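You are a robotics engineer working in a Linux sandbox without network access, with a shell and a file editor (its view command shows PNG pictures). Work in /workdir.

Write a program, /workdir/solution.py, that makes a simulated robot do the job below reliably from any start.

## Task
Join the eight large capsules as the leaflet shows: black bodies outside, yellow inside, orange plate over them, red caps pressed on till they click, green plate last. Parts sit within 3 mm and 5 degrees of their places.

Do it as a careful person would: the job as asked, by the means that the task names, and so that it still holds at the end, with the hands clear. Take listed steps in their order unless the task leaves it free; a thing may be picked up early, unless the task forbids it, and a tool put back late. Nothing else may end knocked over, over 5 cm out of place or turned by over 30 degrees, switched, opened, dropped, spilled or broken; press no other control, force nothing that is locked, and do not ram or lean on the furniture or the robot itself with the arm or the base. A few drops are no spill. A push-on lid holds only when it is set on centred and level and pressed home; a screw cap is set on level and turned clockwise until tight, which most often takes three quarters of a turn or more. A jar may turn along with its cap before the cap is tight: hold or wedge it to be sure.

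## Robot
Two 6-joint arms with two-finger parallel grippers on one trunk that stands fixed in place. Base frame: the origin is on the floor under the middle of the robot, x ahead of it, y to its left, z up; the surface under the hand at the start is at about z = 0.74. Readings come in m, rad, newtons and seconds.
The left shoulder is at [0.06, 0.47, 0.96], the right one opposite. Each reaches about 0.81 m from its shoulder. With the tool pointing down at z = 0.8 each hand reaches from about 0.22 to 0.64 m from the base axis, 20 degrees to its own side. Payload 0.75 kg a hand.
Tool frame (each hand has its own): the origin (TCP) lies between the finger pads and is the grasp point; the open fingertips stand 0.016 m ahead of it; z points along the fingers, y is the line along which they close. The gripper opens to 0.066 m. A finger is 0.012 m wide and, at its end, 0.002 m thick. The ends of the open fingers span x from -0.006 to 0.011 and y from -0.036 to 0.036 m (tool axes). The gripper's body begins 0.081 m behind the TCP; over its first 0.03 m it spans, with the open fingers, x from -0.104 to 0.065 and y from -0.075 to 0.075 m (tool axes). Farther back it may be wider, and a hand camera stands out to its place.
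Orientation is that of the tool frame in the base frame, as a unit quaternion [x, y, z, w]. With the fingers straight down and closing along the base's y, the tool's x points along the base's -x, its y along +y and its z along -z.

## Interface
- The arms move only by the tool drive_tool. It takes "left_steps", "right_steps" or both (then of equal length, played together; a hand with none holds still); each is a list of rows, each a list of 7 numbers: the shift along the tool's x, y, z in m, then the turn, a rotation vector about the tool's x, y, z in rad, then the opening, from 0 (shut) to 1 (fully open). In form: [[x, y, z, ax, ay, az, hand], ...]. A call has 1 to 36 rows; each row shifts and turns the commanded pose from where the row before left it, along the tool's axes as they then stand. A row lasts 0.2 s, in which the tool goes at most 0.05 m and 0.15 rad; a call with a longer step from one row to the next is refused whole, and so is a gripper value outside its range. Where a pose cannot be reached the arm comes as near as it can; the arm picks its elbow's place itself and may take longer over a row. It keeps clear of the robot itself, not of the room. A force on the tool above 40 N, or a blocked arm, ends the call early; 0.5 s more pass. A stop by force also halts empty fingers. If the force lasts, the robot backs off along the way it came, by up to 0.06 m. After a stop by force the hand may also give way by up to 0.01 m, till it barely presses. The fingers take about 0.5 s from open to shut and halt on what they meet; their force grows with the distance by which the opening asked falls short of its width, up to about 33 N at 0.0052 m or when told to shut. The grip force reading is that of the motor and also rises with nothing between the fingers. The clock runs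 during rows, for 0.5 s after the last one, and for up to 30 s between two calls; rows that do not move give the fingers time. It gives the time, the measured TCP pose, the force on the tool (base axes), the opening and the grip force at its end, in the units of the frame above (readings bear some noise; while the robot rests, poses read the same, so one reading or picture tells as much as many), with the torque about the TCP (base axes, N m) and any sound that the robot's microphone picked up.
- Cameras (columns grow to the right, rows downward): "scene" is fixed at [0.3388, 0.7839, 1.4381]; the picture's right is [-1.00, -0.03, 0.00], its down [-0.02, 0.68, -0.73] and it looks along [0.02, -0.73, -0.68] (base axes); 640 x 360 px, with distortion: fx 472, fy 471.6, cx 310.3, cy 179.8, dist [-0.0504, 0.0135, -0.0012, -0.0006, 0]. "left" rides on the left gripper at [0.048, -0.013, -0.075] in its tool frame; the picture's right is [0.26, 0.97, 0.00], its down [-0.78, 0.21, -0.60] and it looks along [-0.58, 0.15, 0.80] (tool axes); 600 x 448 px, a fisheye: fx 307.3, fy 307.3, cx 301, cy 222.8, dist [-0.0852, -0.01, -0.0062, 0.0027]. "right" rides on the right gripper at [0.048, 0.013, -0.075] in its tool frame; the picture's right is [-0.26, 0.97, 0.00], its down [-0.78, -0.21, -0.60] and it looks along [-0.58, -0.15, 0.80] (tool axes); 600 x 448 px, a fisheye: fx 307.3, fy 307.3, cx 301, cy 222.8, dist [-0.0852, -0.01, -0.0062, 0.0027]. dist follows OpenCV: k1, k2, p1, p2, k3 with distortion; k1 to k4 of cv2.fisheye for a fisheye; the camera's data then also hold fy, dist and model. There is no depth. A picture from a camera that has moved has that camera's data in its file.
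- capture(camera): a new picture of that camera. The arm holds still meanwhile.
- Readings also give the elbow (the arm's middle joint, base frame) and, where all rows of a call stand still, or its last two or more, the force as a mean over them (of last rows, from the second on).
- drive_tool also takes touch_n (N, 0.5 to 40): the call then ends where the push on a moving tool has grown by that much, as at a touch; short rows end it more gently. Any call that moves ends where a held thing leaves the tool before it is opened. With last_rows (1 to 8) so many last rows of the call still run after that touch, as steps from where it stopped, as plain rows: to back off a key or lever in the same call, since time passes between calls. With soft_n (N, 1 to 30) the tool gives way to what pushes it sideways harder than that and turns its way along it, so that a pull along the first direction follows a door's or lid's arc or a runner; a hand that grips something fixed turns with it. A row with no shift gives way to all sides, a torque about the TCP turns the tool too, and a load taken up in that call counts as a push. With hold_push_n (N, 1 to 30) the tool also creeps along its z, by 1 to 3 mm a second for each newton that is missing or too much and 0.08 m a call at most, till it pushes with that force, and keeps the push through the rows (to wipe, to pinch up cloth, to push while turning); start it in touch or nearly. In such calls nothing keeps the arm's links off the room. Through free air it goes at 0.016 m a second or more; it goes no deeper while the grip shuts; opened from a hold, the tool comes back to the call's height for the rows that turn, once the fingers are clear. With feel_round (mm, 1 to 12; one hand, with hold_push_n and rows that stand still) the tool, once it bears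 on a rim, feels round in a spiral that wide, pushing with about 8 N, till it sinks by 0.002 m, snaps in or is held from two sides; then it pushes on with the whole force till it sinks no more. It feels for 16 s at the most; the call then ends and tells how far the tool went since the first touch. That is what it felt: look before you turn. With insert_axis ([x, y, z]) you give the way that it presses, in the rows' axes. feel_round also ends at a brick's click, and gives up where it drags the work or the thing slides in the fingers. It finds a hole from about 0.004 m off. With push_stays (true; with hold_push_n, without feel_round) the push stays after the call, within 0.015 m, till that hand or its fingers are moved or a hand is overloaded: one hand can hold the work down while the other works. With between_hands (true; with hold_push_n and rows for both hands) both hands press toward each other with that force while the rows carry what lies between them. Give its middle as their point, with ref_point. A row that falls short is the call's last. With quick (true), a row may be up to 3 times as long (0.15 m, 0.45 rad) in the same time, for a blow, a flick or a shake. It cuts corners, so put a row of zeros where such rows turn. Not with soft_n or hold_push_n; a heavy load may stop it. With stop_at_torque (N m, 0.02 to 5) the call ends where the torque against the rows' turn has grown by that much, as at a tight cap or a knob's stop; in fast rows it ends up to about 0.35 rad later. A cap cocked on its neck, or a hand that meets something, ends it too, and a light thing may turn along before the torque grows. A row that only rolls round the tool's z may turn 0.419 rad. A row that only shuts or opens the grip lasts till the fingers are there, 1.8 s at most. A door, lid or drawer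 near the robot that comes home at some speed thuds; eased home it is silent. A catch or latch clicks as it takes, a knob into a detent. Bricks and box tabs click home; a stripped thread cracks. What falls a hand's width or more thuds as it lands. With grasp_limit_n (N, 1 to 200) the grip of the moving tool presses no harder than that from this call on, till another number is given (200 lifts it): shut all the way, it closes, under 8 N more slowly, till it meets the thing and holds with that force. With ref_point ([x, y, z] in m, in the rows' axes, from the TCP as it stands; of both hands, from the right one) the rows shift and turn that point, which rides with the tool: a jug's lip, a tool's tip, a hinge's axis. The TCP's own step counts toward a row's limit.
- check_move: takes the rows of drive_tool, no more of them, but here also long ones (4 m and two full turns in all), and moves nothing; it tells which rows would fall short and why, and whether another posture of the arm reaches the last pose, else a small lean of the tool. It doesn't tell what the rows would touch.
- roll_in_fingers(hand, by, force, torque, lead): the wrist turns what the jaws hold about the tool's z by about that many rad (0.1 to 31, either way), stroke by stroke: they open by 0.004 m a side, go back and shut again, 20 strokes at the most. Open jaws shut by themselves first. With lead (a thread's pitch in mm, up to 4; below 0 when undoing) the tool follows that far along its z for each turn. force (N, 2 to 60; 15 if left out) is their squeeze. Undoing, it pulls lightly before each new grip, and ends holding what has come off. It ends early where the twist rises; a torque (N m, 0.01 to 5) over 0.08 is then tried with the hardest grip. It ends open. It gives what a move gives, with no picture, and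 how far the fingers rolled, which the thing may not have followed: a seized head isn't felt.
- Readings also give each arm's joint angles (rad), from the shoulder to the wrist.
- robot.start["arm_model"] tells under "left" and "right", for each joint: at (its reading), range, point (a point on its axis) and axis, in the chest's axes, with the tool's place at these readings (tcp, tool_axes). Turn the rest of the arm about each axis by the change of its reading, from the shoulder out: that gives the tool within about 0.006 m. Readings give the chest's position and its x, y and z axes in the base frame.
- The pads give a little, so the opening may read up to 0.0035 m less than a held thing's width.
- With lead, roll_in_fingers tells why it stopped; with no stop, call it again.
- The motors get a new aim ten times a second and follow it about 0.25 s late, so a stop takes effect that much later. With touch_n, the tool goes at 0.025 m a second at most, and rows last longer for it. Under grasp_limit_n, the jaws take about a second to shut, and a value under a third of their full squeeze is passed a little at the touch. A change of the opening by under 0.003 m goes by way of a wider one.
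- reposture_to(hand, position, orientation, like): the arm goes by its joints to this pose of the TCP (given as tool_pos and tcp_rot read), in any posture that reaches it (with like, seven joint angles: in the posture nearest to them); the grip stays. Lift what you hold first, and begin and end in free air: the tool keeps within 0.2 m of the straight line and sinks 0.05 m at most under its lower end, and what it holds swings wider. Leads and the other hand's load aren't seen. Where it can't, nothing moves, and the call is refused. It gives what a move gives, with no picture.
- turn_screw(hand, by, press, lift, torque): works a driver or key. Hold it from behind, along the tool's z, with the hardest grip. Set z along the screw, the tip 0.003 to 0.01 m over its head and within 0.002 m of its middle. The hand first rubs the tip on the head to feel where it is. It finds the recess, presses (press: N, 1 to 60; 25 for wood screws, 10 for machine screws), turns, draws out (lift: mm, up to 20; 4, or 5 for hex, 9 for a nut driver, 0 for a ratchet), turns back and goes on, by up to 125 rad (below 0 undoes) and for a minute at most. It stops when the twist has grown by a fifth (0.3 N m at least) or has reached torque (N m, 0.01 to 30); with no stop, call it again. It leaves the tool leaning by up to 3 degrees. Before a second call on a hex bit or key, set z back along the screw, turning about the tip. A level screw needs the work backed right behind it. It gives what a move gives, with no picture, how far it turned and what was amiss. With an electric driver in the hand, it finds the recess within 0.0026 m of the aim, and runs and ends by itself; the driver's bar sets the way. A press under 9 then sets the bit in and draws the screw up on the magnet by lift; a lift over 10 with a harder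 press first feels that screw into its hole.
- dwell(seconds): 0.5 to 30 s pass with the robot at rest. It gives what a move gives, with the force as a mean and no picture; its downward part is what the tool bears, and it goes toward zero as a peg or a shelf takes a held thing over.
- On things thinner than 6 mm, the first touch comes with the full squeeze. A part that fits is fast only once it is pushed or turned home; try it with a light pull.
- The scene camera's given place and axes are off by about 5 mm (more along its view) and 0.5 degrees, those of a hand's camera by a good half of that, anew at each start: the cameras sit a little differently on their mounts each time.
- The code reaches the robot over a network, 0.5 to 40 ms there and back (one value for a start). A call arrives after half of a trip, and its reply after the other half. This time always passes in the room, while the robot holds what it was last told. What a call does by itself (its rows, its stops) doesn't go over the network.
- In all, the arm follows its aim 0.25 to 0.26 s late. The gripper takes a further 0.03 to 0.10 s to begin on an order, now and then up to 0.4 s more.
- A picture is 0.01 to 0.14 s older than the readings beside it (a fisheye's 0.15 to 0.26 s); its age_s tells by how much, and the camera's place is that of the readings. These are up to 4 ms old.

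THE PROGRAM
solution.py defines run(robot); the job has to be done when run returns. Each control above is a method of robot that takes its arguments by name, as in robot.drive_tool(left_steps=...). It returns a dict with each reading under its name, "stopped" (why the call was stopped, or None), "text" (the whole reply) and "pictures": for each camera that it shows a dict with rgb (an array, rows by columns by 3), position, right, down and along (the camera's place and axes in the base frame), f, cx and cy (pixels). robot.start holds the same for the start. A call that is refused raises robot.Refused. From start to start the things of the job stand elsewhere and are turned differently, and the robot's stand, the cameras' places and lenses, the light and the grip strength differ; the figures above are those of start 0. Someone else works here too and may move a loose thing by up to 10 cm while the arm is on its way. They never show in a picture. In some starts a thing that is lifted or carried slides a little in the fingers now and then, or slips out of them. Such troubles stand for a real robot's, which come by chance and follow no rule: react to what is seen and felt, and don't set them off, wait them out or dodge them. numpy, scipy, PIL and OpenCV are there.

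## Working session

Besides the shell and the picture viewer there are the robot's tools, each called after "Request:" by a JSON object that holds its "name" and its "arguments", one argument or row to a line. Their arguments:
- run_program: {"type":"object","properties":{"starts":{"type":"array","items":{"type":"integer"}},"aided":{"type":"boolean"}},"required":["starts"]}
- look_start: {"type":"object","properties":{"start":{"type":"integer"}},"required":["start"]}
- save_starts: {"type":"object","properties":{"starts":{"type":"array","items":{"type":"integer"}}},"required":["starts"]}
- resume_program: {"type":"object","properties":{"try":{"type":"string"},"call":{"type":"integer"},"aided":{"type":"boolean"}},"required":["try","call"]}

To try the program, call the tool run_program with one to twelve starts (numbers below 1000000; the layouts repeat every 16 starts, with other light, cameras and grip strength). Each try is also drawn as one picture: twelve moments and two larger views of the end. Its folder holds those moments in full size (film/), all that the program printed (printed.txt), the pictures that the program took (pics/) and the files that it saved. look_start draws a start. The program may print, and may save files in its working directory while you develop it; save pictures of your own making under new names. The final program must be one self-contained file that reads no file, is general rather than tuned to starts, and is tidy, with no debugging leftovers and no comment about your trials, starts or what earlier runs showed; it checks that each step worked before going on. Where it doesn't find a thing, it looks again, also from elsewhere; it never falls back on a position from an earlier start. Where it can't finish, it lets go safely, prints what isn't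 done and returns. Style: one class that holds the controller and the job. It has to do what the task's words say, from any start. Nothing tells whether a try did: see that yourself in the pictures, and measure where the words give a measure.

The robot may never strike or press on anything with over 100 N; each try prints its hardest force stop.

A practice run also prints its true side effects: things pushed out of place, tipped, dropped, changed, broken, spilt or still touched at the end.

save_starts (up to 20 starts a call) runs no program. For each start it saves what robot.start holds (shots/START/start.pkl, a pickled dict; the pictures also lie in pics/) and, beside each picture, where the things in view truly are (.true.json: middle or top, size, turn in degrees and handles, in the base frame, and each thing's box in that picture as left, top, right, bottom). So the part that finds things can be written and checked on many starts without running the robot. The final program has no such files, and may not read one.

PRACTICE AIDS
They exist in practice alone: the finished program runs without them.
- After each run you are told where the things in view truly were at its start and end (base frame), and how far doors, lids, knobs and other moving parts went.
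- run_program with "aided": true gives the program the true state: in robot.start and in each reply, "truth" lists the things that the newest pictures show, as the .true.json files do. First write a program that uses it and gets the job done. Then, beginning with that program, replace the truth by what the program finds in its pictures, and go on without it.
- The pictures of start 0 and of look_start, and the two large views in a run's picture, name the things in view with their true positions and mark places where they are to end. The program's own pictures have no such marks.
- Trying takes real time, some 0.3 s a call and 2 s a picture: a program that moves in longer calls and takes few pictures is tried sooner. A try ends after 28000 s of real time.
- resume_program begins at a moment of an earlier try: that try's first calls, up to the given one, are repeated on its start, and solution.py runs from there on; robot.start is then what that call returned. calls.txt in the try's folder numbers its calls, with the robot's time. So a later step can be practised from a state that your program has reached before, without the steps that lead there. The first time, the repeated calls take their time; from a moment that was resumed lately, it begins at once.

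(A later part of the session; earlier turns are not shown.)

```bash
cd /workdir; cat src/a_geometry.py src/b_vision.py
```

```text
"""Joins eight capsules in the plate fixture, as the leaflet shows.

All places are in the fixture's frame: its origin is on the floor under the middle of the base plate, x points
away from the robot and y along the plate. The arms' readings are some degrees off, so each hand camera keeps
measuring its own pose from the fixture's edges, and a filter learns each arm's errors from that.
"""
from types import SimpleNamespace

import cv2
import numpy as np
from scipy.spatial.transform import Rotation

# ---------------------------------------------------------------------------------------------- geometry

UP = np.array([0.0, 0.0, 1.0])


def spin(axis, angle):
    """Rotation matrices about a coordinate axis."""
    turn = np.zeros(np.shape(angle) + (3, 3))
    i, j = (axis + 1) % 3, (axis + 2) % 3
    turn[..., axis, axis] = 1
    turn[..., i, i] = turn[..., j, j] = np.cos(angle)
    turn[..., j, i] = np.sin(angle)
    turn[..., i, j] = -np.sin(angle)
    return turn


def pose(place=(0, 0, 0), turn=np.eye(3)):
    place = np.asarray(place, float)
    out = np.zeros(np.broadcast_shapes(place.shape[:-1], turn.shape[:-2]) + (4, 4))
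    out[..., :3, :3], out[..., :3, 3], out[..., 3, 3] = turn, place, 1
    return out


def inverse(frame):
    back = frame[..., :3, :3].swapaxes(-1, -2)
    return pose(-(back @ frame[..., :3, 3:])[..., 0], back)


def apply(frame, points):
    """Points given in a frame, in that frame's parent."""
    points = np.asarray(points, float)
    shift = frame[..., :3, 3] if points.ndim == 1 else frame[..., None, :3, 3]
    return (frame[..., :3, :3] @ points.T).swapaxes(-1, -min(points.ndim, 2)) + shift


def turn_of(vector):
    return Rotation.from_rotvec(vector).as_matrix()


def vector_of(turn):
    return Rotation.from_matrix(turn).as_rotvec()


def twist(step, pivot=(0, 0, 0)):
    """The motion that turns by step[3:] about the pivot and shifts by step[:3]."""
    turn = turn_of(step[3:])
    return pose(step[:3] + pivot - turn @ pivot, turn)


def difference(start, end):
    """Shift and turn from one pose to another, in their parent's axes."""
    return np.r_[end[:3, 3] - start[:3, 3], vector_of(end[:3, :3] @ start[:3, :3].T)]


def shifted(frame, shift):
    return pose(frame[..., :3, 3] + shift, frame[..., :3, :3])


def unit(vector):
    return vector / (np.linalg.norm(vector, axis=-1, keepdims=True) + 1e-12)


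def hand_turn(heading, pitch):
    """Fingers down, closing level; a positive pitch tips them toward the heading and brings the camera low."""
    return spin(2, heading) @ spin(1, np.pi - pitch)


# ---------------------------------------------------------------------------------------------- the arms

UPPER_ARM = np.array([0.05955, 0.0, 0.3])
FOREARM, WRIST_TO_TCP = 0.3, 0.1997
JOINT_LOW = np.array([-2.6, -1.7, 0.48, -2.2, 0.25, -2.88])
JOINT_HIGH = np.array([2.6, 1.13, 2.95, 2.2, 2.1, 2.88])
FRICTION = np.array([4.5, 13.0, 9.0, 4.5, 5.5, 5.5]) * 1e-3      # how far each joint trails its aim, rad
STIFFNESS = np.array([40.0, 115.0, 100.0, 12.0, 12.0, 11.0])     # N m per rad
LEAST_TURN = np.array([0.4, 0.6, 0.8, 1.5, 1.0, 4.0]) * 1e-3      # a joint is left alone for less than this, rad
FULL_GAP = 0.066


def chain(shoulder, joints):
    """The tool's pose, a point on each joint's axis, and the axes."""
    turns = [spin(2, joints[0])]
    for axis, angle in ((1, joints[1]), (1, joints[2] - np.pi / 2), (0, joints[3]), (1, joints[4]), (0, joints[5])):
        turns.append(turns[-1] @ spin(axis, angle))
    elbow = shoulder + turns[1] @ UPPER_ARM
    wrist = elbow + turns[2][:, 0] * FOREARM
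    tool = pose(wrist + turns[5][:, 0] * WRIST_TO_TCP, turns[5] @ spin(1, np.pi / 2))
    axes = [turn[:, axis] for turn, axis in zip(turns, (2, 1, 1, 0, 1, 0))]
    return tool, np.array([shoulder, shoulder, elbow, wrist, wrist, wrist]), np.array(axes)


def jacobian(shoulder, joints):
    tool, points, axes = chain(shoulder, joints)
    return np.c_[np.cross(axes, tool[:3, 3] - points), axes].T


def solve_joints(shoulder, tool):
    """Elbow-up joint angles for tool poses; NaN beyond the arm's length."""
    wrist = tool[..., :3, 3] - tool[..., :3, 2] * WRIST_TO_TCP - shoulder
    span, upper = np.linalg.norm(wrist, axis=-1), np.linalg.norm(UPPER_ARM)
    crank = np.arctan2(UPPER_ARM[0], UPPER_ARM[2])
    with np.errstate(invalid="ignore"):
        at_shoulder = np.arccos((upper ** 2 + span ** 2 - FOREARM ** 2) / (2 * upper * span))
        at_elbow = np.arccos((upper ** 2 + FOREARM ** 2 - span ** 2) / (2 * upper * FOREARM))
    waist = np.arctan2(wrist[..., 1], wrist[..., 0])
    lift = np.arccos(wrist[..., 2] / span) - at_shoulder - crank
    bend = np.pi - at_elbow + crank
    forearm = spin(2, waist) @ spin(1, lift + bend - np.pi / 2)
    rest = forearm.swapaxes(-1, -2) @ tool[..., :3, :3] @ spin(1, -np.pi / 2)
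    return np.stack([waist, lift, bend, np.arctan2(rest[..., 1, 0], -rest[..., 2, 0]),
                     np.arccos(np.clip(rest[..., 0, 0], -1, 1)), np.arctan2(rest[..., 0, 1], rest[..., 0, 2])], -1)


def joint_room(joints):
    """How far the joints are from the nearest limit, in rad; negative when out of reach."""
    return np.nan_to_num(np.minimum(joints - JOINT_LOW, JOINT_HIGH - joints).min(-1), nan=-1.0)


# ---------------------------------------------------------------------------------------------- pictures

# An edge's kind says how (light, warmth, greenness) change from its outside to its inside, scaled to about 1.
WOOD, WALL, GREEN, TINT, SHADE, ORANGE = range(6)
SIGNATURES = np.array([[0, 2, 0], [1.7, 0, 0], [0, 0, 2.5], [0, 2.9, 0], [3.3, 0, 0], [0, 1, 0]], np.float32)
EITHER_WAY = np.array([False, False, False, True, True, False])


def prepare(raw):
    """A picture with its lens, its colour features and the mask of what the fingers leave free."""
    turn = Rotation.from_matrix(np.array([raw["right"], raw["down"], raw["along"]]).T).as_matrix()
    colour = cv2.GaussianBlur(raw["rgb"].astype(np.float32), (0, 0), 0.8)
    red, green, blue = np.moveaxis(np.log(colour + 15), -1, 0)
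    features = np.dstack([np.log(colour.mean(2) + 15), red - blue, green - (red + blue) / 2])
    free = np.ones(colour.shape[:2], np.uint8)
    fisheye = raw.get("model") == "fisheye"
    if fisheye:
        dark = ((colour.max(2) < 85) & (np.abs(features[..., 2]) < 0.15)).astype(np.uint8)
        labels = cv2.connectedComponents(cv2.morphologyEx(dark, cv2.MORPH_OPEN, np.ones((3, 3))))[1]
        from_border = np.isin(labels, np.r_[labels[-1], labels[:, 0], labels[:, -1]]) & (labels > 0)
        free = 1 - cv2.dilate(from_border.astype(np.uint8), np.ones((7, 7)))
    free[:3] = free[-3:] = free[:, :3] = free[:, -3:] = 0
    return SimpleNamespace(colour=colour, features=features, free=free > 0, fisheye=fisheye,
                           focal=np.array([raw["f"], raw.get("fy", raw["f"])]),
                           centre=np.array([raw["cx"], raw["cy"]]), lens=np.array(raw["dist"]),
                           camera=pose(raw["position"], turn))


def project(picture, points):
    """Pixels of points given in the camera's frame."""
    k, side = picture.lens, points[..., :2]
    if picture.fisheye:
        radius = np.linalg.norm(side, axis=-1) + 1e-12
        angle = np.minimum(np.arctan2(radius, points[..., 2]), 1.45)
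        flat = side * (angle * np.polyval(np.r_[k[::-1], 1], angle ** 2) / radius)[..., None]
    else:
        flat = side / np.maximum(points[..., 2:], 1e-3)
        square = (flat ** 2).sum(-1, keepdims=True)
        skew = k[[3, 2]]
        flat = flat * (np.polyval([k[4], k[1], k[0], 1], square) + 2 * (flat @ skew)[..., None]) + skew * square
    return picture.centre + picture.focal * flat


def pixels_of(picture, points):
    return project(picture, apply(inverse(picture.camera), points))


def on_level(picture, pixels, height):
    """Where the pixels' rays meet a level plane."""
    flat = ((np.reshape(pixels, (-1, 1, 2)) - picture.centre) / picture.focal).astype(float)
    undo = cv2.fisheye.undistortPoints if picture.fisheye else cv2.undistortPoints
    flat = undo(flat, np.eye(3), picture.lens)[:, 0]
    rays = np.c_[flat, np.ones(len(flat))] @ picture.camera[:3, :3].T
    return picture.camera[:3, 3] + rays * (height - picture.camera[2, 3]) / np.minimum(rays[:, 2:], -1e-3)


def sample(image, pixels):
    pixels = np.atleast_3d(pixels[None] if pixels.ndim == 2 else pixels).astype(np.float32)
    return cv2.remap(image, pixels[..., 0], pixels[..., 1], cv2.INTER_LINEAR, borderMode=cv2.BORDER_REPLICATE)


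def lookup(image, pixels):
    rows, columns = image.shape[:2]
    return image[np.clip(np.rint(pixels[..., 1]), 0, rows - 1).astype(int),
                 np.clip(np.rint(pixels[..., 0]), 0, columns - 1).astype(int)]


def pixel_slopes(picture, view, points, pivot):
    """How the points' pixels move with a twist of their object about the pivot."""
    seen = apply(view, points)
    by_shift = np.stack([project(picture, seen + 1e-5 * axis) for axis in view[:3, :3].T], -1)
    by_shift = (by_shift - project(picture, seen)[..., None]) / 1e-5
    return np.concatenate([by_shift, np.cross((points - pivot)[:, None], by_shift)], -1)


def edge_normals(picture, view, points, along, outward):
    """Pixels of edge points and the edges' outward normals in the picture."""
    pixels = project(picture, apply(view, points))
    run = project(picture, apply(view, points + 1e-4 * along)) - pixels
    out = project(picture, apply(view, points + 1e-4 * outward)) - pixels
    normals = unit(run[:, ::-1] * [1, -1])
    return pixels, normals * np.sign((normals * out).sum(1))[:, None]


def rim_outline(edges):
    """The outline of level rims; rows of edges are point, outward direction and kind."""
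    def outline(picture, view):
        points, outward = edges[:, :3], edges[:, 3:6]
        pixels, normals = edge_normals(picture, view, points, np.cross(UP, outward), outward)
        facing = (unit(inverse(view)[:3, 3] - points) * outward).sum(1)
        keep = (unit(apply(view, points))[:, 2] > 0.45) & (np.abs(facing - 0.14) > 0.06) & lookup(picture.free, pixels)
        kinds = np.where(facing > 0.14, WALL, edges[:, 6]).astype(int)[keep]

        def contrast(lines):
            values = (sample(picture.features, lines) * SIGNATURES[kinds][:, None]).sum(2)
            drop = values[:, :-4] - values[:, 4:]
            return np.where(EITHER_WAY[kinds][:, None], np.abs(drop), drop) * lookup(picture.free, lines[:, 2:-2])
        return SimpleNamespace(points=points[keep], pixels=pixels[keep], normals=normals[keep], kinds=kinds,
                               contrast=contrast)
    return outline


def trace(picture, edges, reach):
    """Offsets and strengths of the fitting edges along each normal."""
    steps = np.arange(-reach - 2, reach + 3)
    lines = edges.pixels[:, None] + steps[:, None] * edges.normals[:, None]
    contrast, colour = edges.contrast(lines), sample(picture.colour, lines)
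    slope = np.linalg.norm(colour[:, 2:] - colour[:, :-2], axis=2)
    before, here, after = slope[:, :-2], slope[:, 1:-1], slope[:, 2:]
    offsets = steps[2:-2] + 0.5 * (before - after) / np.minimum(before - 2 * here + after, -1e-6)
    peaks = (here >= before) & (here > after) & (contrast > 0.25)
    return np.where(peaks, offsets, 0), np.where(peaks, np.minimum(contrast, 1), 0)


def fit(picture, view, outline, spread, pivot=np.zeros(3), guess=None, blurs=(3, 2, 1.2, 0.8, 0.6, 0.6), noise=2.0):
    """Moves an object by twist(spread @ z) till its outline lies on the picture's edges; z is a unit normal a priori.

    view is the object's pose in the camera's frame. Gives the step, z, its information and how much was matched.
    """
    z = np.zeros(spread.shape[1]) if guess is None else guess.copy()
    prior = np.eye(len(z))
    information, weights = prior, np.zeros(1)
    for blur in blurs:
        motion = twist(spread @ z, pivot)
        edges = outline(picture, view @ motion)
        if len(edges.points) < 6:
            weights = np.zeros(1)
            break
        slopes = pixel_slopes(picture, view, apply(motion, edges.points), apply(motion, pivot))
        slopes = np.einsum("ni,nik->nk", edges.normals, slopes) @ spread
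        offsets, strengths = trace(picture, edges, int(2.5 * blur + 2))
        change, rows = np.zeros(len(z)), np.arange(len(offsets))
        for _ in range(3):
            support = strengths / (1 + ((offsets - (slopes @ change)[:, None]) / blur) ** 2) ** 2
            best = support.argmax(1)
            weights = support[rows, best]
            weighted = slopes.T * weights / noise ** 2
            information = weighted @ slopes + prior
            change = np.linalg.solve(information, weighted @ offsets[rows, best] - z)
        z += change
    return SimpleNamespace(step=spread @ z, z=z, information=information, score=weights.sum(), share=weights.mean())


def search(picture, view, outline, spread, pivot=np.zeros(3), tries=4000):
    """Like fit, for level rims that may lie far from where they are expected."""
    edges, random = outline(picture, view), np.random.default_rng(0)
    chosen = random.permutation(len(edges.points))[:400]
    slopes = (pixel_slopes(picture, view, edges.points[chosen], pivot) @ spread).astype(np.float32)
    if len(chosen) < 12 or np.linalg.norm(slopes, axis=(1, 2)).mean() < 3:
        return fit(picture, view, outline, spread, pivot)
    small = cv2.resize(picture.features, None, fx=0.5, fy=0.5, interpolation=cv2.INTER_AREA)
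    across, down = cv2.Sobel(small, -1, 1, 0) / 4, cv2.Sobel(small, -1, 0, 1) / 4
    bins = np.rint(np.arctan2(*edges.normals[chosen].T[::-1]) * 6 / np.pi).astype(int) % 12
    keys, which = np.unique(edges.kinds[chosen] * 12 + bins, return_inverse=True)
    maps = []
    for kind, angle in zip(keys // 12, keys % 12 * np.pi / 6):
        x, y = across @ SIGNATURES[kind], down @ SIGNATURES[kind]
        drop, skew = -x * np.cos(angle) - y * np.sin(angle), np.abs(y * np.cos(angle) - x * np.sin(angle))
        drop = np.clip((np.abs(drop) if EITHER_WAY[kind] else drop) - skew, 0, 0.7) * picture.free[::2, ::2]
        maps.append(cv2.GaussianBlur(cv2.dilate(drop.astype(np.float32), np.ones((2, 2))), (0, 0), 1))
    maps, pixels = np.array(maps), edges.pixels[chosen, :, None].astype(np.float32)

    def ranked(guesses):
        at = ((pixels + slopes @ guesses.T.astype(np.float32)) / 2 + 0.5).astype(int)
        hits = maps[which[:, None], at[:, 1].clip(0, maps.shape[1] - 1), at[:, 0].clip(0, maps.shape[2] - 1)]
        return guesses[np.argsort(0.3 * (guesses ** 2).sum(1) - hits.sum(0))]

    guesses = ranked(random.normal(size=(tries, spread.shape[1])))
    for scatter in (0.3, 0.15, 0.08):
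        near = np.repeat(guesses[:30], 40, 0)
        guesses = ranked(np.vstack([guesses[:30], near + scatter * random.normal(size=near.shape)]))
    distinct = [np.zeros(spread.shape[1])]
    for guess in guesses[:200]:
        if len(distinct) < 5 and all(np.abs(slopes @ (guess - other)).mean() > 3 for other in distinct):
            distinct.append(guess)
    return max((fit(picture, view, outline, spread, pivot, guess) for guess in distinct),
               key=lambda found: found.score - 0.3 * found.z @ found.z)


def finger_outline(gap):
    """The straight edges of both fingertips that a hand camera sees against the table."""
    tip, outer, heel = np.array([[8.48, 0, 15.12], [8.48, 2.36, 15.12], [-1.21, 0, 15.14]]) * 1e-3
    back, under = np.array([[14.64, 15.09, -15], [-21.1, 5.49, -40]]) * 1e-3
    rows = [np.r_[start + (end - start) * t, end - start]
            for start, end, count in ((outer, back, 14), (tip, heel, 7), (heel, under, 16))
            for t in np.linspace(0.12, 0.88, count)]
    rows = np.c_[rows, np.array(rows)[:, :3] - [0, 0.005, -0.005]] + np.eye(9)[1] * gap / 2
    points, along, outward = np.hsplit(np.vstack([rows, rows * np.tile([1, -1, 1], 3)]), 3)

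    def outline(picture, view):
        def contrast(lines):
            light = sample(picture.features, lines)[..., 0]
            return (light[:, 4:] - light[:, :-4]) * 2 * (light[:, :-4] < 4.85)
        pixels, normals = edge_normals(picture, view, points, unit(along), unit(outward))
        return SimpleNamespace(points=points, pixels=pixels, normals=normals, contrast=contrast)
    return outline


def patches(mask, least):
    """The pixels of each connected patch of a mask."""
    count, labels, stats, _ = cv2.connectedComponentsWithStats(mask.astype(np.uint8))
    return [np.argwhere(labels == k)[:, ::-1] for k in range(1, count) if stats[k, cv2.CC_STAT_AREA] >= least]


def long_box(points):
    """Middle, heading of the short side and half sizes of the smallest level box round the points."""
    middle, size, angle = cv2.minAreaRect((points[:, :2] * 1e3).astype(np.float32))
    heading = np.radians(angle) + (np.pi / 2 if size[0] > size[1] else 0)
    return np.array(middle) / 1e3, (heading + np.pi / 2) % np.pi - np.pi / 2, np.sort(size) / 2e3
```

```bash
cd /workdir; cat src/c_kit.py src/d_room.py src/f_robot.py
```

```text
# ---------------------------------------------------------------------------------------------- the kit

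TABLE, BOARD, RACK_TOP, PEG_TOP, STEEL_TOP, BASE_TOP, PIN_TOP = 0.74, 0.752, 0.766, 0.759, 0.764, 0.778, 0.814
BOARD_MIDDLE, BOARD_HALF = np.array([-0.035, 0.0]), np.array([0.1593, 0.3145])
PLATE_HALF, STEEL_HALF, RACK_HALF = np.array([0.029, 0.098]), np.array([0.045, 0.11]), np.array([0.015, 0.0762])
HOLES = np.array([(x, y) for x in (0.014, -0.014) for y in (-0.054, -0.018, 0.018, 0.054)])
PINS = np.array([(0, -0.084), (0, 0.084)])
RACKS = np.array([(-0.02, 0.22), (-0.11, 0.22)])
RACK_HOLES = np.array([(x, y + step) for x, y in RACKS for step in (-0.06, -0.02, 0.02, 0.06)])
PEGS = RACK_HOLES * [1, -1]
ORANGE_REST = np.array([-0.125, 0.0, 0.767])
RESTS = np.array([(-0.125, -0.036), (-0.125, 0.036), (0.09, -0.249), (0.09, -0.177)])
REST_HALF, REST_TOP = np.array([0.024, 0.005]), 0.764


def ring_edges(centres, height, radius, kind, hole=True, count=12):
    angles = (np.arange(count) + 0.5) * 2 * np.pi / count
    spokes = np.c_[np.cos(angles), np.sin(angles), 0 * angles]
    return np.vstack([np.c_[spokes * radius + [x, y, height], -spokes if hole else spokes, np.full(count, kind)]
                      for x, y in centres])


def box_edges(centre, height, half, kind, step=0.008):
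    rows = []
    for axis in (0, 1):
        across, along, length = np.eye(3)[axis], np.eye(3)[1 - axis], half[1 - axis] - 0.004
        for side in (-1, 1):
            rows += [np.r_[np.r_[centre, height] + side * half[axis] * across + t * along, side * across, kind]
                     for t in np.linspace(-length, length, int(2 * length / step) + 2)]
    return np.array(rows)


def plate_edges(height, kind, hole, pin_hole):
    return np.vstack([box_edges((0, 0), height, PLATE_HALF, kind), ring_edges(HOLES, height, hole, kind),
                      ring_edges(PINS, height, pin_hole, kind, count=8)])


FIXED_EDGES = np.vstack([box_edges(BOARD_MIDDLE, BOARD, BOARD_HALF, TINT, 0.012),
                         *(box_edges(rack, RACK_TOP, RACK_HALF, WOOD) for rack in RACKS),
                         ring_edges(RACK_HOLES, RACK_TOP, 0.0074, WALL), ring_edges(PEGS, PEG_TOP, 0.0061, WOOD, False),
                         box_edges((0, 0), STEEL_TOP, STEEL_HALF, SHADE)])
BASE_EDGES = np.vstack([box_edges((0, 0), BASE_TOP, PLATE_HALF, GREEN), ring_edges(HOLES, BASE_TOP, 0.0076, GREEN, count=16)])
ORANGE_EDGES = plate_edges(0.003, ORANGE, 0.00785, 0.00445)


# Profiles are (height over the middle, radius); hold is the height at which the fingers take an upright part.
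BODY = SimpleNamespace(radius=0.007, half=0.017, hold=0.009, lying=np.pi / 2, lying_height=0.007,
                       profile=np.array([(-17, 2.5), (-16, 4.5), (-14.5, 6), (-12, 7), (17, 7)]) * 1e-3)
CAP = SimpleNamespace(radius=0.0085, half=0.0102, hold=0.001, lying=2.04, lying_height=0.009,
                      profile=np.array([(-10.2, 8.5), (4, 8.5), (7, 7.3), (9, 5), (10.2, 2)]) * 1e-3)
SHAPES = {"yellow": BODY, "black": BODY, "red": CAP}


# ---------------------------------------------------------------------------------------------- room for the hand

MAP_CORNER, MAP_CELL, MAP_SHAPE = np.array([-0.6, -0.9]), 0.002, (550, 900)
PAD = np.array([0.0036, 0.0, 0.0095])          # the point between the fingertips that holds a thing, tool frame
HOVER = 0.04
HEADINGS, PITCHES = np.arange(72) * np.pi / 36, np.arange(-26, 27) * np.pi / 72
HAND_TURNS = hand_turn(HEADINGS[:, None], PITCHES[None])


def hand_points(gap):
    """Points on the fingers, and round the gripper's body with some margin, in the tool frame."""
    sections = np.array([[15.5, -1.5, 8.8, 0, 2.6], [-15, -12.5, 15, 2, 15.5], [-40, -22, 22, 4, 30], [-55, -30, 30, 4, 44]])
    finger = []
    for z in (15.5, 12, 8, 4, 0, -5, -10, -15, -22, -30, -38, -46, -55, -68):
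        back, front, inner, outer = (np.interp(-z, -sections[:, 0], column) for column in sections[:, 1:].T)
        finger += [(x, y + gap * 500, z) for x in np.linspace(back, front, 3 if z > -12 else 5)
                   for y in np.linspace(inner, outer, 2 if z > -12 else 3)]
    body = [(x, y, -74) for x in np.linspace(-42, 42, 7) for y in np.linspace(-82, 82, 13)]
    cameras = [(-55, -76), (-68, -78), (-81, -81), (-95, -84), (-110, -88), (-114, -105), (-114, -125),
               (40, -57), (52, -59), (63, -64), (70, -73), (76, -84), (76, -100)]
    body += [(x, y, z) for x, z in cameras for y in np.linspace(-38, 38, 7)]
    return np.vstack([finger, np.multiply(finger, [1, -1, 1]), body]) * 1e-3


def cells(points):
    return np.clip((points[..., :2] - MAP_CORNER) / MAP_CELL, 0, np.subtract(MAP_SHAPE, 1)).astype(int)


def height_at(heights, points):
    at = cells(np.asarray(points))
    return heights[at[..., 0], at[..., 1]]


def corners(middle, half, heading=0.0):
    signs = np.array([(-1, -1), (1, -1), (1, 1), (-1, 1)])
    return signs * half @ spin(2, heading)[:2, :2].T + np.asarray(middle)[:2]


def raise_area(heights, points, top):
    """Raises a height map to top within the convex hull of the points."""
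    mask = np.zeros(MAP_SHAPE, np.uint8)
    at = (np.asarray(points)[:, 1::-1] - MAP_CORNER[::-1]) / MAP_CELL - 0.5
    cv2.fillConvexPoly(mask, cv2.convexHull(np.rint(at * 16).astype(np.int32)), 1, shift=4)
    np.maximum(heights, top, out=heights, where=mask > 0)


def raise_disc(heights, centre, radius, top):
    raise_area(heights, ring_edges([centre[:2]], 0, radius, 0), top)


def widened(heights, margin):
    size = 2 * round(margin / MAP_CELL) + 1
    return cv2.dilate(heights, cv2.getStructuringElement(cv2.MORPH_ELLIPSE, (size, size)))


def clearance(heights, tools, points):
    """How far the lowest of the points stays above the height map, for each tool pose."""
    placed = apply(tools, points)
    return (placed[..., 2] - height_at(heights, placed)).min(-1)


def fixture_heights():
    heights = np.full(MAP_SHAPE, TABLE, np.float32)
    boxes = [(BOARD_MIDDLE, BOARD_HALF, BOARD), ((0, 0), STEEL_HALF, STEEL_TOP), ((0, 0), PLATE_HALF, BASE_TOP),
             *((rack, RACK_HALF, RACK_TOP) for rack in RACKS), *((rest, REST_HALF, REST_TOP) for rest in RESTS)]
    for middle, half, top in boxes:
        raise_area(heights, corners(middle, half - MAP_CELL / 2), top)
    for centres, radius, top in ((PEGS, 0.0055, PEG_TOP), (PINS, 0.0035, PIN_TOP)):
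        for centre in centres:
            raise_disc(heights, centre, radius, top)
    return heights


# ---------------------------------------------------------------------------------------------- the job

# Spreads of an arm's errors: joint offsets, place of its foot, tool offset, and a part that varies with posture.
ERROR_SPREAD = np.r_[0.015, 0.015, 0.02, 0.04, 0.04, 0.04, 0.012, 0.012, 0.003,
                     [0.001] * 3, [0.004] * 3, [0.0009] * 3, [0.002] * 3]
LOCAL = slice(15, 21)


class Setback(Exception):
    """A step did not work; it is tried anew after another look."""


class CapsuleJob:
    def __init__(self, robot):
        self.robot = robot
        self.reply = robot.start
        self.base = pose()
        self.arms = [self.new_arm(side) for side in ("left", "right")]
        self.landmarks = np.vstack([FIXED_EDGES, BASE_EDGES])
        self.things = []
        self.ground = np.full(MAP_SHAPE, PIN_TOP, np.float32)

    # ------------------------------------------------------------------------------------------ where an arm is

    def new_arm(self, side):
        model, mirror = self.reply["arm_model"][side], self.reply["arm_model"][side]["axis"][0][2]
        arm = SimpleNamespace(side=side, shoulder=np.add(self.reply["chest position"], model["point"][1]),
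                              signs=np.array([mirror, 1, 1, mirror, 1, mirror]), opening=1.0, held=None,
                              errors=np.zeros(len(ERROR_SPREAD)), doubt=np.diag(ERROR_SPREAD ** 2),
                              sag=np.array([0, -0.01, 0, 0, 0, 0]))
        arm.joints = self.read_joints(arm)
        arm.aim, arm.order = chain(arm.shoulder, arm.joints)[0], arm.joints - arm.sag
        arm.mount = inverse(arm.aim) @ prepare(self.reply["pictures"][side]).camera
        arm.mount_doubt = np.diag([0.003] * 3 + [0.005] * 3) ** 2
        return arm

    def read_joints(self, arm):
        """The joint readings, refined by the finer reading of the tool's place."""
        joints = np.delete(self.reply[arm.side + "_joint angles"], 2) * arm.signs
        slopes = jacobian(arm.shoulder, joints)[:3]
        miss = self.reply[arm.side + "_tool_pos"] - chain(arm.shoulder, joints)[0][:3, 3]
        return joints + slopes.T @ np.linalg.solve(slopes @ slopes.T + 0.02 * np.eye(3), miss)

    def tool(self, arm, joints=None, errors=None):
        """Where the tool truly is at these joint readings."""
        joints, errors = arm.joints if joints is None else joints, arm.errors if errors is None else errors
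        tool = self.base @ chain(arm.shoulder, joints + errors[:6])[0] @ twist(errors[9:15])
        return pose(tool[:3, 3] + errors[6:9] + errors[15:18], turn_of(errors[18:]) @ tool[:3, :3])

    def joints_for(self, arm, tool):
        """The joint readings at which the tool is truly at these poses."""
        errors = arm.errors
        tool = pose(tool[..., :3, 3] - errors[6:9] - errors[15:18], turn_of(-errors[18:]) @ tool[..., :3, :3])
        return solve_joints(arm.shoulder, inverse(self.base) @ tool @ inverse(twist(errors[9:15]))) - errors[:6]

    def note_joints(self, arm):
        """Takes over the newest readings; what was learnt about the old posture fades."""
        joints = self.read_joints(arm)
        keep = np.ones(len(ERROR_SPREAD))
        keep[LOCAL] = np.exp(-np.linalg.norm(joints - arm.joints) / 0.8)
        arm.joints, arm.errors = joints, arm.errors * keep
        arm.doubt = arm.doubt * np.outer(keep, keep) + np.diag((1 - keep ** 2) * ERROR_SPREAD ** 2)

    def take_picture(self, camera):
        return prepare(self.robot.capture(camera=camera)["pictures"][camera])

    def look(self, arm, least=12):
        """A picture of the hand's camera, whose true pose is measured on the fixture's edges."""
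        picture = self.take_picture(arm.side)
        camera = self.tool(arm) @ arm.mount
        slopes = np.array([difference(camera, self.tool(arm, errors=arm.errors + step) @ arm.mount) / 1e-5
                           for step in 1e-5 * np.eye(len(arm.errors))]).T
        spread = np.linalg.cholesky(slopes @ arm.doubt @ slopes.T)
        found = search(picture, inverse(camera), rim_outline(self.landmarks), spread, camera[:3, 3])
        picture.placed = found.score >= least and found.share > 0.2
        picture.found = found
        if picture.placed:
            measured = inverse(twist(found.step, camera[:3, 3])) @ camera
            gain = arm.doubt @ np.linalg.solve(spread, slopes).T
            for _ in range(3):
                miss = difference(self.tool(arm) @ arm.mount, measured)
                arm.errors = arm.errors + gain @ np.linalg.solve(spread, miss)
            arm.doubt = arm.doubt - gain @ (np.eye(6) - np.linalg.inv(found.information)) @ gain.T
        picture.camera = self.tool(arm) @ arm.mount
        return picture

    def measure_mount(self, arm, picture):
        """Measures where the camera sits from the fingers in its picture."""
        spread, pivot = np.linalg.cholesky(arm.mount_doubt), arm.mount[:3, 3]
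        found = fit(picture, inverse(arm.mount), finger_outline(arm.opening * FULL_GAP), spread, pivot,
                    blurs=(10, 7, 5, 3, 2, 1.2, 0.8, 0.6))
        if found.share > 0.5:
            arm.mount = inverse(twist(found.step, pivot)) @ arm.mount
            arm.mount_doubt = spread @ np.linalg.inv(found.information) @ spread.T
        return found.share

    def place_fixture(self, picture, tilt):
        """Searches the table for the fixture in a picture whose camera may be off by about that tilt."""
        outline = rim_outline(np.vstack([self.landmarks, ORANGE_EDGES + np.r_[ORANGE_REST, 0, 0, 0, 0]]))
        spread, pivot = np.diag([0.03, 0.03, 0.012, tilt, tilt, 0.08]), STEEL_TOP * UP
        guesses = [pose((x, y, 0)) for x in np.arange(0.38, 0.67, 0.07) for y in np.arange(-0.21, 0.22, 0.07)]
        results = [search(picture, inverse(picture.camera) @ guess, outline, spread, pivot, 1500) for guess in guesses]
        found, guess = max(zip(results, guesses), key=lambda pair: pair[0].score)
        if found.share < 0.22 or found.score < 100:
            return False
        fixture = guess @ twist(found.step, pivot)
        middle = apply(fixture, pivot)
        self.base = inverse(pose(middle * [1, 1, 0], spin(2, np.arctan2(fixture[1, 0], fixture[0, 0]))))
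        picture.camera = inverse(fixture) @ picture.camera
        picture.found, picture.all = found, results
        return True
```

```bash
cd /workdir; cat src/g_motion.py src/h_plan.py dev/exp.py solution.py dev/build.py
```

```text
    # ------------------------------------------------------------------------------------------ moving an arm

    def drive(self, arm, orders, opening=None, **options):
        """Sends the motors' aim through these joint angles, a row each or more; True if nothing stopped it."""
        arm.opening = arm.opening if opening is None else opening
        rows, aims = [], []
        for order in orders:
            goal = chain(arm.shoulder, order + arm.sag)[0]
            step = difference(arm.aim, goal)
            count = int(max(np.linalg.norm(step[:3]) / 0.047, np.linalg.norm(step[3:]) / 0.14)) + 1
            for left in range(count, 0, -1):
                step = inverse(arm.aim) @ goal
                row = np.round(np.r_[step[:3, 3], vector_of(step[:3, :3])] / left, 4)
                arm.aim = arm.aim @ twist(row)
                rows.append([*row.tolist(), float(arm.opening)])
        arm.order = orders[-1]
        for first in range(0, len(rows), 36):
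            self.reply = self.robot.drive_tool(**{arm.side + "_steps": rows[first:first + 36]}, **options)
            self.note_joints(arm)
            if self.reply["stopped"]:
                arm.aim, arm.order = chain(arm.shoulder, arm.joints)[0], arm.joints - arm.sag
                return False
        return True

    def follow(self, arm, path, opening=None, rest=1, learn=0.5):
        """Moves along a path of joint readings, each joint's aim leading by its friction."""
        orders, before, lead = [], arm.joints, np.zeros(6)
        for joints in path:
            moving = np.abs(joints - before) > LEAST_TURN
            lead = np.where(moving, np.sign(joints - before) * FRICTION, lead)
            before = np.where(moving, joints, before)
            orders.append(joints + lead)
        if not self.drive(arm, orders + orders[-1:] * rest, opening):
            raise Setback(f"the {arm.side} arm was stopped: {self.reply['stopped']}")
        change = learn * np.clip(path[-1] - arm.joints, -0.02, 0.02)
        arm.sag, arm.order = arm.sag + change, arm.order - change

    def line(self, arm, tool, stride=0.012, **options):
        """Moves the tool straight to a pose."""
        start = self.tool(arm)
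        step = difference(start, tool)
        count = int(max(np.linalg.norm(step[:3]), np.linalg.norm(step[3:]) * 0.2) / stride) + 1
        path = self.joints_for(arm, np.array([twist(step * k / count, start[:3, 3]) @ start for k in range(1, count + 1)]))
        if joint_room(path).min() < -0.06:
            raise Setback(f"the {arm.side} arm does not reach there")
        self.follow(arm, path, **options)

    def settle(self, arm, tool, within, point=PAD, tries=8):
        """Corrects the tool's pose till its point is within that level distance of where it should be."""
        for _ in range(tries):
            now = self.tool(arm)
            miss = apply(now, point) - apply(tool, point)
            if np.hypot(*miss[:2]) < within and abs(miss[2]) < 0.0015 and np.linalg.norm(difference(now, tool)[3:]) < 0.02:
                return True
            self.line(arm, tool, rest=0)
        return False

    def travel(self, arm, tool, opening=None):
        """Swings the arm by its joints to a pose in free air, lifting it over whatever is in the way."""
        start, goal = arm.joints, self.joints_for(arm, tool)
        heights, points = widened(self.heights(), 0.016), self.carried_points(arm)
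        count = int(np.abs((goal - start) / [0.07, 0.07, 0.08, 0.11, 0.1, 0.13]).max()) + 3
        share = np.arange(1, count + 1)[:, None] / count
        ends = clearance(heights, np.array([self.tool(arm), tool]), points)
        wanted = np.minimum(0.025, np.minimum(ends[0] + share * 0.15, ends[1] + (1 - share) * 0.15))[:, 0] - 0.001
        for lift in np.arange(0, 0.6, 0.04):
            path = start + (goal - start) * share - lift * np.sqrt(np.sin(np.pi * share).clip(0)) * np.eye(6)[1]
            if (clearance(heights, np.array([self.tool(arm, joints) for joints in path]), points) >= wanted).all():
                break
        else:
            raise Setback(f"the {arm.side} arm has no free way")
        self.follow(arm, np.vstack([path[:-1], path[-2] * 0.3 + goal * 0.7, goal]), opening, rest=2, learn=0.3)

    def grip(self, arm, gap, rest=1, **options):
        """Sets the fingers' gap with the arm at rest and gives the gap that they reach."""
        self.drive(arm, [arm.order] * rest, gap / FULL_GAP, **options)
        return self.reply[arm.side + "_finger_gap"]

    # ------------------------------------------------------------------------------------------ planning

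    def surroundings(self):
        """The fixture, and room left for the leaflet behind it, the things beside it and the robot's stand."""
        heights = fixture_heights()
        x, y = np.indices(MAP_SHAPE) * MAP_CELL + MAP_CORNER[:, None, None]
        heights = np.where((x > 0.197) & (np.abs(y) < 0.27), np.minimum(TABLE + 1.8 * (x - 0.158), 0.97), heights)
        heights = np.where(np.abs(y) > 0.59, 0.85, heights).astype(np.float32)
        raise_area(heights, apply(self.base, np.c_[corners((0, 0), np.array([0.195, 0.7])), np.zeros(4)]), 0.84)
        for arm in self.arms:
            raise_disc(heights, apply(self.base, arm.shoulder), 0.09, 1.02)
        return heights

    def heights(self, without=None):
        """The height map of all that stands about, but for what a hand holds or is about to take."""
        heights = self.ground.copy()
        for thing in self.things:
            if thing is not without and all(thing is not arm.held for arm in self.arms):
                points = apply(thing.pose, thing.hull)
                raise_area(heights, points, points[:, 2].max())
        return heights

    def carried_points(self, arm):
        points = hand_points(arm.opening * FULL_GAP)
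        return np.vstack([points, apply(arm.in_hand, arm.held.hull)]) if arm.held else points

    def pose_costs(self, arm, tools, heights, gap):
        """How awkward each tool pose is for an arm that comes down to it; infinite where it cannot be."""
        joints = self.joints_for(arm, tools)
        costs = np.full(tools.shape[:-2], np.inf)
        able = (joint_room(joints) > 0.02) & (joint_room(self.joints_for(arm, shifted(tools, HOVER * UP))) > 0)
        tools, joints, points = tools[able], joints[able], hand_points(gap)
        cost = (2 * np.maximum(0.95 - joints[:, 2], 0) + 2 * np.maximum(0.6 - joints[:, 4], 0)
                + 0.15 * joints[:, 3] ** 2 + 2 * np.maximum(0.15 - joint_room(joints), 0))
        placed = apply(tools, points)
        at = cells(placed)
        for margin, price in ((0.0, np.inf), (0.002, 2.5), (0.004, 0.7), (0.008, 0.25)):
            cost[(placed[..., 2] - widened(heights, margin)[at[..., 0], at[..., 1]]).min(1) < 0.0005] += price
        costs[able] = cost
        return costs

    def pad_costs(self, arm, point, heights, gap):
        """Costs by heading and pitch of the poses that have the pads at a point."""
        return self.pose_costs(arm, pose(point - HAND_TURNS @ PAD, HAND_TURNS), heights, gap)

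    def vantage(self, arm, target, distance):
        """The tool pose, near the present one, from which the arm's camera looks down on a place best."""
        turns = HAND_TURNS[:, (PITCHES > -0.8) & (PITCHES < 0.3)].reshape(-1, 3, 3)
        sight = unit(np.array([-0.33, 0, 0.94]))
        tools = pose(target - turns @ (arm.mount[:3, 3] + distance * sight), turns)
        joints = self.joints_for(arm, tools)
        costs = 3 * (1 + (turns @ sight)[:, 2]) + 0.08 * np.abs(joints - arm.joints).sum(1) + 0.2 * joints[:, 3] ** 2
        costs[~(joint_room(joints) > 0.05)] = np.inf
        heights, points = widened(self.heights(), 0.016), self.carried_points(arm)
        for index in np.argsort(costs)[:200]:
            if np.isfinite(costs[index]) and clearance(heights, tools[index], points) > 0.015:
                return tools[index]
        return None

    def park(self, arm):
        self.travel(arm, self.tool(arm, np.array([0.8 * np.sign(arm.shoulder[1]), -0.48, 2.24, 0, 1.4, 0])))

import sys; sys.path.insert(0,'/workdir/dev')
from sol import *
import sol, pickle, json, os, re, time, copy
np.set_printoptions(suppress=True,linewidth=200,precision=1)
OS={0:(.47,.01),3:(.47,.01),6:(.47,.01),1:(.52,.11),2:(.52,-.04),4:(.52,-.04),9:(.52,-.04),5:(.57,.11),7:(.47,-.09),11:(.47,-.09),8:(.52,.06),10:(.52,.06),12:(.52,.06),13:(.52,-.09),14:(.57,.01),15:(.52,.01)}
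KIND={'large charcoal capsule body':'black','large turmeric capsule body':'yellow','large red cap':'red','large middle plate':'orange','large capping plate':'green'}
class Spy:
    def __init__(s,robot): s.robot=robot; s.start=robot.start; s.n=0; s.truth=None; s.raw=None
    def __getattr__(s,name):
        def f(**k):
            r=getattr(s.robot,name)(**k); s.n+=1
            if name=='capture': s.raw=r['pictures'][k['camera']]; s.truth=r.get('truth')
            extra=[l for l in r['text'].split('\n') if not re.match(r'(time|left|right|chest|truth)',l)] if name!='capture' else []
            if extra: print('   #%d'%s.n,extra)
            return r
        return f
def hull(shape): return np.vstack([ring_edges([(0,0)],z,r,0)[:,:3] for z,r in shape.profile])
class Exp(CapsuleJob):
    def __init__(s,robot):
        super().__init__(Spy(robot)); s.n=int(re.search(r'start(\d+)',os.getcwd()).group(1))%16; s.O=np.r_[OS[s.n],0]; s.log=[]
    def look(s,arm,least=12,tag=''):
        p=super().look(arm,least)
        s.log.append(dict(tag=tag,raw=s.robot.raw,camera=p.camera,tool=s.tool(arm),side=arm.side,truth=s.robot.truth,gap=s.reply[arm.side+'_finger_gap'],O=s.O,call=s.robot.n,in_hand=getattr(arm,'in_hand',None) if arm.held else None,kind=arm.held and arm.held.kind))
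        return p
    def true_near(s,p,kinds):
        c=[t for t in s.robot.truth if KIND.get(t['name']) in kinds]
        if not c: return None
        t=min(c,key=lambda t:np.linalg.norm(t['centre']-s.O-p)); return (t['centre']-s.O-p)*1e3,t['tilt'],t['yaw']
    def load_truth(s):
        ts={tuple(t['centre']):t for c in ('scene','left','right') for t in json.load(open(f'/workdir/shots/{s.n}/pics/000_{c}.true.json'))['things']}
        ts.update({tuple(t['centre']):t for t in s.robot.truth or []})
        for t in ts.values():
            k=KIND[t['name']]; c=t['centre']-s.O
            if any(np.linalg.norm(c-o.pose[:3,3])<0.004 for o in s.things): continue
            if k in SHAPES: s.things.append(SimpleNamespace(kind=k,pose=pose(c),hull=hull(SHAPES[k]),shape=SHAPES[k],done=False,tilt=t['tilt']))
            else:
                h=t['size'][2]/2; e=box_edges((0,0),0,PLATE_HALF,0)[:,:3]
                s.things.append(SimpleNamespace(kind=k,pose=pose(c,spin(2,np.radians(t['yaw']+90))),hull=np.vstack([e+h*UP,e-h*UP]),done=False,half=h))
        print(len(s.things),'things')
    def begin(s):
        for arm in s.arms[::-1]: s.park(arm)
        assert s.place_fixture(s.take_picture('scene'),0.008); s.ground=s.surroundings(); s.load_truth()
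    def calibrate(s,arm):
        sg=np.sign(arm.shoulder[1])
        for (x,y),g in (((-0.06,0.08),0.066),((-0.06,0.22),0.033),((0.02,0.15),0.066)):
            s.travel(arm,s.vantage(arm,np.array([x,sg*y,BOARD]),0.28),g/FULL_GAP)
            s.measure_mount(arm,s.take_picture(arm.side)); p=s.look(arm,tag='survey'); print('cal',int(p.found.score),p.found.step*1e3)
    def save(s,name='log'): pickle.dump(s.log,open(name+'.pkl','wb'))
    def checkpoint(s,name):
        pickle.dump({k:v for k,v in s.__dict__.items() if k not in ('robot','log','reply')},open(name+'.state','wb')); print('CHECKPOINT',name,'call',s.robot.n)
    def restore(s,path): s.__dict__.update(pickle.load(open(path,'rb')))
    def err(s,arm,tool): return (apply(s.tool(arm),PAD)-apply(tool,PAD))*1e3
    def plan(s,part,target,gap):
        H=s.heights(part); best=None; hold=part.shape.hold*UP
        for arm in s.arms:
            a=s.pad_costs(arm,part.pose[:3,3]+hold,H,gap); b=s.pad_costs(arm,target+hold,H,2*part.shape.radius+0.006)
            c=a.min(0)+b.min(0)+3*np.minimum((PITCHES+0.5)**2,0.35); j=c.argmin()
            if best is None or c[j]<best[0]: best=c[j],arm,HAND_TURNS[a[:,j].argmin(),j],HAND_TURNS[b[:,j].argmin(),j],PITCHES[j]
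        return best
    def use(s,arm):
        if getattr(s,'active',None) not in (None,arm.side): s.park([a for a in s.arms if a is not arm][0])
        s.active=arm.side
        if not getattr(arm,'ready',False): s.calibrate(arm); arm.ready=True
    def pick(s,arm,part,R,gap):
        G=pose(part.pose[:3,3]+part.shape.hold*UP-R@PAD,R); n=s.robot.n
        s.travel(arm,shifted(G,HOVER*UP),gap/FULL_GAP); p=s.look(arm,tag='hover'); e0=s.err(arm,shifted(G,HOVER*UP))
        s.line(arm,G); e1=s.err(arm,G); s.settle(arm,G,0.0008); s.grip(arm,gap); s.look(arm,tag='around')
        d=2*part.shape.radius
        for g in (d+0.004,): s.grip(arm,g)
        w=s.grip(arm,0,3); s.look(arm,tag='gripped'); arm.in_hand=inverse(s.tool(arm))@part.pose; arm.held=part
        print(' pick',part.kind,'sc',int(p.found.score),'hover',e0,'down',e1,'final',s.err(arm,G),'gap',w,'F',s.reply[arm.side+'_gripper_force'],s.true_near(part.pose[:3,3],[part.kind]),s.robot.n-n)
        s.line(arm,shifted(G,HOVER*UP)); s.look(arm,tag='lifted')
        return G
import sys; sys.path.insert(0,'/workdir/dev')
from exp import *
def run(robot):
    s=Exp(robot); t0=time.time()
    try:
        s.begin()
        for kind,idx in (('yellow',(1,2,5,6)),('black',(0,3,4,7))):
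            for k,part in zip(idx,[t for t in s.things if t.kind==kind]):
                target=np.r_[HOLES[k],STEEL_TOP+BODY.half]; c,arm,Ra,Rb,pitch=s.plan(part,target,0.036); print(kind,k,'cost %.2f pitch %.2f'%(c,pitch),arm.side)
                s.use(arm); s.pick(arm,part,Ra,0.036); n=s.robot.n
                P=pose(target+BODY.hold*UP-Rb@PAD,Rb); s.travel(arm,shifted(P,0.045*UP)); p=s.look(arm,tag='over')
                A=shifted(P,0.019*UP); s.line(arm,A); s.settle(arm,A,0.0008); s.grip(arm,0); s.look(arm,tag='above'); e=s.err(arm,A); t=s.true_near(target+0.019*UP,[kind])
                s.line(arm,shifted(P,0.003*UP),stride=0.005); e2=s.err(arm,P); F=s.reply[arm.side+'_wrist_force']
                s.grip(arm,0.02,3); arm.held=None; part.pose=pose(target); s.look(arm,tag='released')
                s.line(arm,shifted(P,0.035*UP)); s.look(arm,tag='after'); print(' place sc',int(p.found.score),e,t,'down',e2,F,'end',s.true_near(target,[kind]),s.robot.n-n)
        s.checkpoint('bodies')
    finally: s.save(); print(time.time()-t0)
import glob
def build(out='/workdir/dev/sol.py'):
    open(out,'w').write(''.join(open(f).read() for f in sorted(glob.glob('/workdir/src/*.py'))))
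build()
```

View /workdir/start0/pics/000_scene.png

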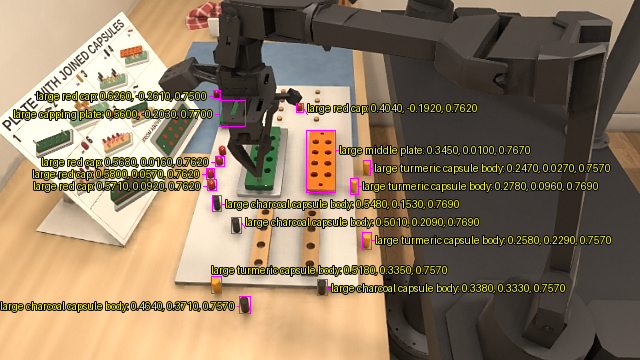

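```bash
cd /workdir; ls runs/014_start0 runs/014_start0/film; cat dev/mont.py dev/off.py; cat runs/014_start0/printed.txt | head -40
```

```text
runs/014_start0:
bodies.state
calls.txt
film
film.png
log.pkl
pics
printed.txt
solution.py

runs/014_start0/film:
00_0s.png
01_12s.png
02_36s.png
03_60s.png
04_79s.png
05_98s.png
06_110s.png
07_134s.png
08_159s.png
09_187s.png
10_234s.png
11_269s.png
import cv2, numpy as np, pickle, sys
def mont(ims,cols,out,scale=1.0,labels=None):
    h=max(i.shape[0] for i in ims); w=max(i.shape[1] for i in ims)
    rows=(len(ims)+cols-1)//cols; M=np.zeros((rows*h,cols*w,3),np.uint8)
    for k,i in enumerate(ims):
        i=np.ascontiguousarray(i).copy()
        cv2.putText(i,str(labels[k] if labels is not None else k),(5,20),0,0.6,(0,255,255),2)
        M[k//cols*h:k//cols*h+i.shape[0],k%cols*w:k%cols*w+i.shape[1]]=i
    if scale!=1: M=cv2.resize(M,None,fx=scale,fy=scale,interpolation=cv2.INTER_AREA if scale<1 else cv2.INTER_CUBIC)
    cv2.imwrite(out,M)
if __name__=='__main__':
    L=pickle.load(open(sys.argv[1]+'/log.pkl','rb'))['pics']
    idx=eval(sys.argv[2]); cols=int(sys.argv[3]) if len(sys.argv)>3 else 3
    mont([L[i]['pic']['rgb'][...,::-1] for i in idx],cols,'/workdir/v/a.png',float(sys.argv[4]) if len(sys.argv)>4 else 1,list(idx))
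import build, pickle, glob, time, sys
from sol import *
from mont import mont
np.set_printoptions(suppress=True,linewidth=200,precision=1)
class Fake:
    def __init__(s,n): s.start=pickle.load(open(f'/workdir/shots/{n%16}/start.pkl','rb'))
    def capture(s,camera): return dict(pictures={camera:s.cur['pic']})
def load(d):
    n=int(d.split('start')[-1]); D=pickle.load(open(d+'/log.pkl','rb')); rb=Fake(n); job=CapsuleJob(rb)
    def at(l):
        rb.cur=l; job.reply=l['r']
        for a in job.arms: job.note_joints(a)
    return D,job,at
def replay(d,verbose=False):
    D,job,at=load(d); L=D['pics']; at(L[0]); sp=job.take_picture('scene'); assert job.place_fixture(sp,0.008); out=[]
    if verbose: print(d[-8:],'O err',(inverse(job.base)[:3,3]-D['O'])*1e3,'yaw',round(job.base[1,0]*57.3,1),int(sp.found.score),round(sp.found.share,2))
    for arm in job.arms:
        ls=[l for l in L if l['cam']==arm.side]; sh=[]
        for l,g in zip(ls,(1,.5,.22)):
            arm.opening=round(l['r'][arm.side+'_finger_gap']/0.066/0.02)*0.02; sh.append(job.measure_mount(arm,prepare(l['pic'])))
        inn=[];sc=[]
        for l in ls[4::-1]+ls[5:]:
            at(l); p=job.look(arm); inn.append(p.found.step); sc.append(int(p.found.score)*(1 if p.placed else -1)); p.l=l; p.arm=arm; p.O=D['O']; p.tool=job.tool(arm); out.append(p)
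        inn=np.array(inn)
        if verbose: print('  ',arm.side[0],np.array(sh)*100,'mount',arm.mount[:3,3]*1e3,'dq',np.degrees(arm.errors[:6]),'sh',arm.errors[6:9]*1e3,'tool',arm.errors[9:15]*1e3,'\n      inn',np.linalg.norm(inn[:,:3],axis=1)*1e3,sc)
    return out,sp
if __name__=='__main__':
    t=time.time()
    for d in sorted(glob.glob('/workdir/runs/005_start*')): replay(d,True)
    print(time.time()-t)
17 things
yellow 1 cost 0.02 pitch -0.48 left
cal 290 [  2.5   5.8  -0.4 -61.6  27.3  10.8]
cal 125 [-1.6  0.9 -0.3 -1.6  0.4  0. ]
cal 138 [ 0.5  0.2 -0.2  0.1  0.4  0.1]
 pick yellow sc 14 hover [ 0.8  3.4 -1.1] down [ 2.8 -0.  -0.1] final [ 0.6  1.7 -1.9] gap 0.013 F 33.2 (array([0., 3., 0.]), 0, -11.0) 10
 place sc 133 [-0.1 -0.5  0.6] (array([ 0., -1.,  3.]), 0, 149.0) down [-0.3 -0.   2.9] [-0.9, 0.5, 2.3] end (array([ 0., -0.,  0.]), 0, 148.0) 15
yellow 2 cost 0.02 pitch -0.44 left
 pick yellow sc 177 hover [-0.4  0.2  1.5] down [ 0.4 -2.  -0.4] final [0.6 3.  0.6] gap 0.013 F 33.4 (array([1., 1., 0.]), 0, -41.0) 9
 place sc 160 [ 0.6  0.8 -0.1] (array([-2.,  2.,  0.]), 1, 179.0) down [ 1.6 -1.1  5.4] [-1.4, 2.1, 3.8] end (array([0., 0., 0.]), 0, 179.0) 10
yellow 5 cost 0.01 pitch -0.48 left
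 pick yellow sc 31 hover [-0.5  0.3  1.5] down [ 3.2 -3.5  0.8] final [ 1.3 -0.   0.1] gap 0.0129 F 33.0 (array([1., 1., 0.]), 0, 28.0) 10
 place sc 169 [ 0.1 -0.7  0.5] (array([ 1., -1.,  1.]), 0, -126.0) down [-1.3  0.2  0.3] [1.3, -1.5, 2.0] end (array([ 0., -0.,  0.]), 0, -127.0) 18
yellow 6 cost 0.02 pitch -0.44 left
 pick yellow sc 53 hover [ 3.1 -5.4  2.7] down [ 2.7 -2.   1.7] final [-2.3 -0.4 -1.2] gap 0.013 F 33.2 (array([-2.,  0.,  0.]), 0, 127.0) 10
 place sc 186 [-0.2 -0.6 -0.6] (array([ 0., -1.,  0.]), 0, -33.0) down [0.1 0.7 2. ] [-1.1, -0.4, 2.1] end (array([0., 1., 0.]), 0, -33.0) 13
black 0 cost 0.02 pitch -0.52 left
 pick black sc 60 hover [ 3.4 -5.9  5.5] down [ 0.4 -2.4 -0.2] final [-1.6  0.8  1.1] gap 0.0129 F 32.6 (array([0., 0., 0.]), 0, 73.0) 12
 place sc 116 [-0.2  0.4  0.1] (array([-1.,  2., -2.]), 1, -156.0) down [ 0.2 -1.3  3.2] [-0.3, 0.1, 1.9] end (array([0., 1., 0.]), 0, -156.0) 17
black 3 cost 0.07 pitch -0.44 left
 pick black sc 99 hover [-2.2 -1.2  1.7] down [-0.6 -2.   1.1] final [ 0.2 -0.8  1.5] gap 0.0128 F 33.4 (array([0., 0., 1.]), 1, -117.0) 14
 place sc 135 [0.2 0.1 0.7] (array([ 0., -1.,  0.]), 0, 88.0) down [ 0.6 -0.1  3.2] [0.3, -0.6, 2.9] end (array([ 1., -1.,  0.]), 0, 87.0) 12
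black 4 cost 0.07 pitch -0.57 left
 pick black sc 73 hover [-0.1 -0.3  2.3] down [ 3.7 -3.9  2.8] final [ 1.2 -0.3  1.7] gap 0.0127 F 33.2 (array([1., 0., 0.]), 1, 119.0) 12
 place sc 142 [ 0. -0. -1.] (array([ 1.,  0., -3.]), 0, -36.0) down [-0.2  0.1  5.3] [1.1, -2.2, 2.4] end (array([1., 0., 0.]), 0, -36.0) 16
black 7 cost 0.06 pitch -0.44 left
 pick black sc 91 hover [ 1.2 -3.2  4. ] down [-0.3 -0.2  2.7] final [-1.9  2.7 -1.4] gap 0.0129 F 32.6 (array([-1.,  3.,  0.]), 1, -35.0) 16
 place sc 200 [-0.5 -0.5 -1.6] (array([ 1., -1.,  0.]), 0, -30.0) down [-0.2 -1.5  7. ] [-8.2, 9.6, 9.2] end (array([0., 1., 0.]), 0, -37.0) 12
CHECKPOINT bodies call 234
199.19309973716736
```

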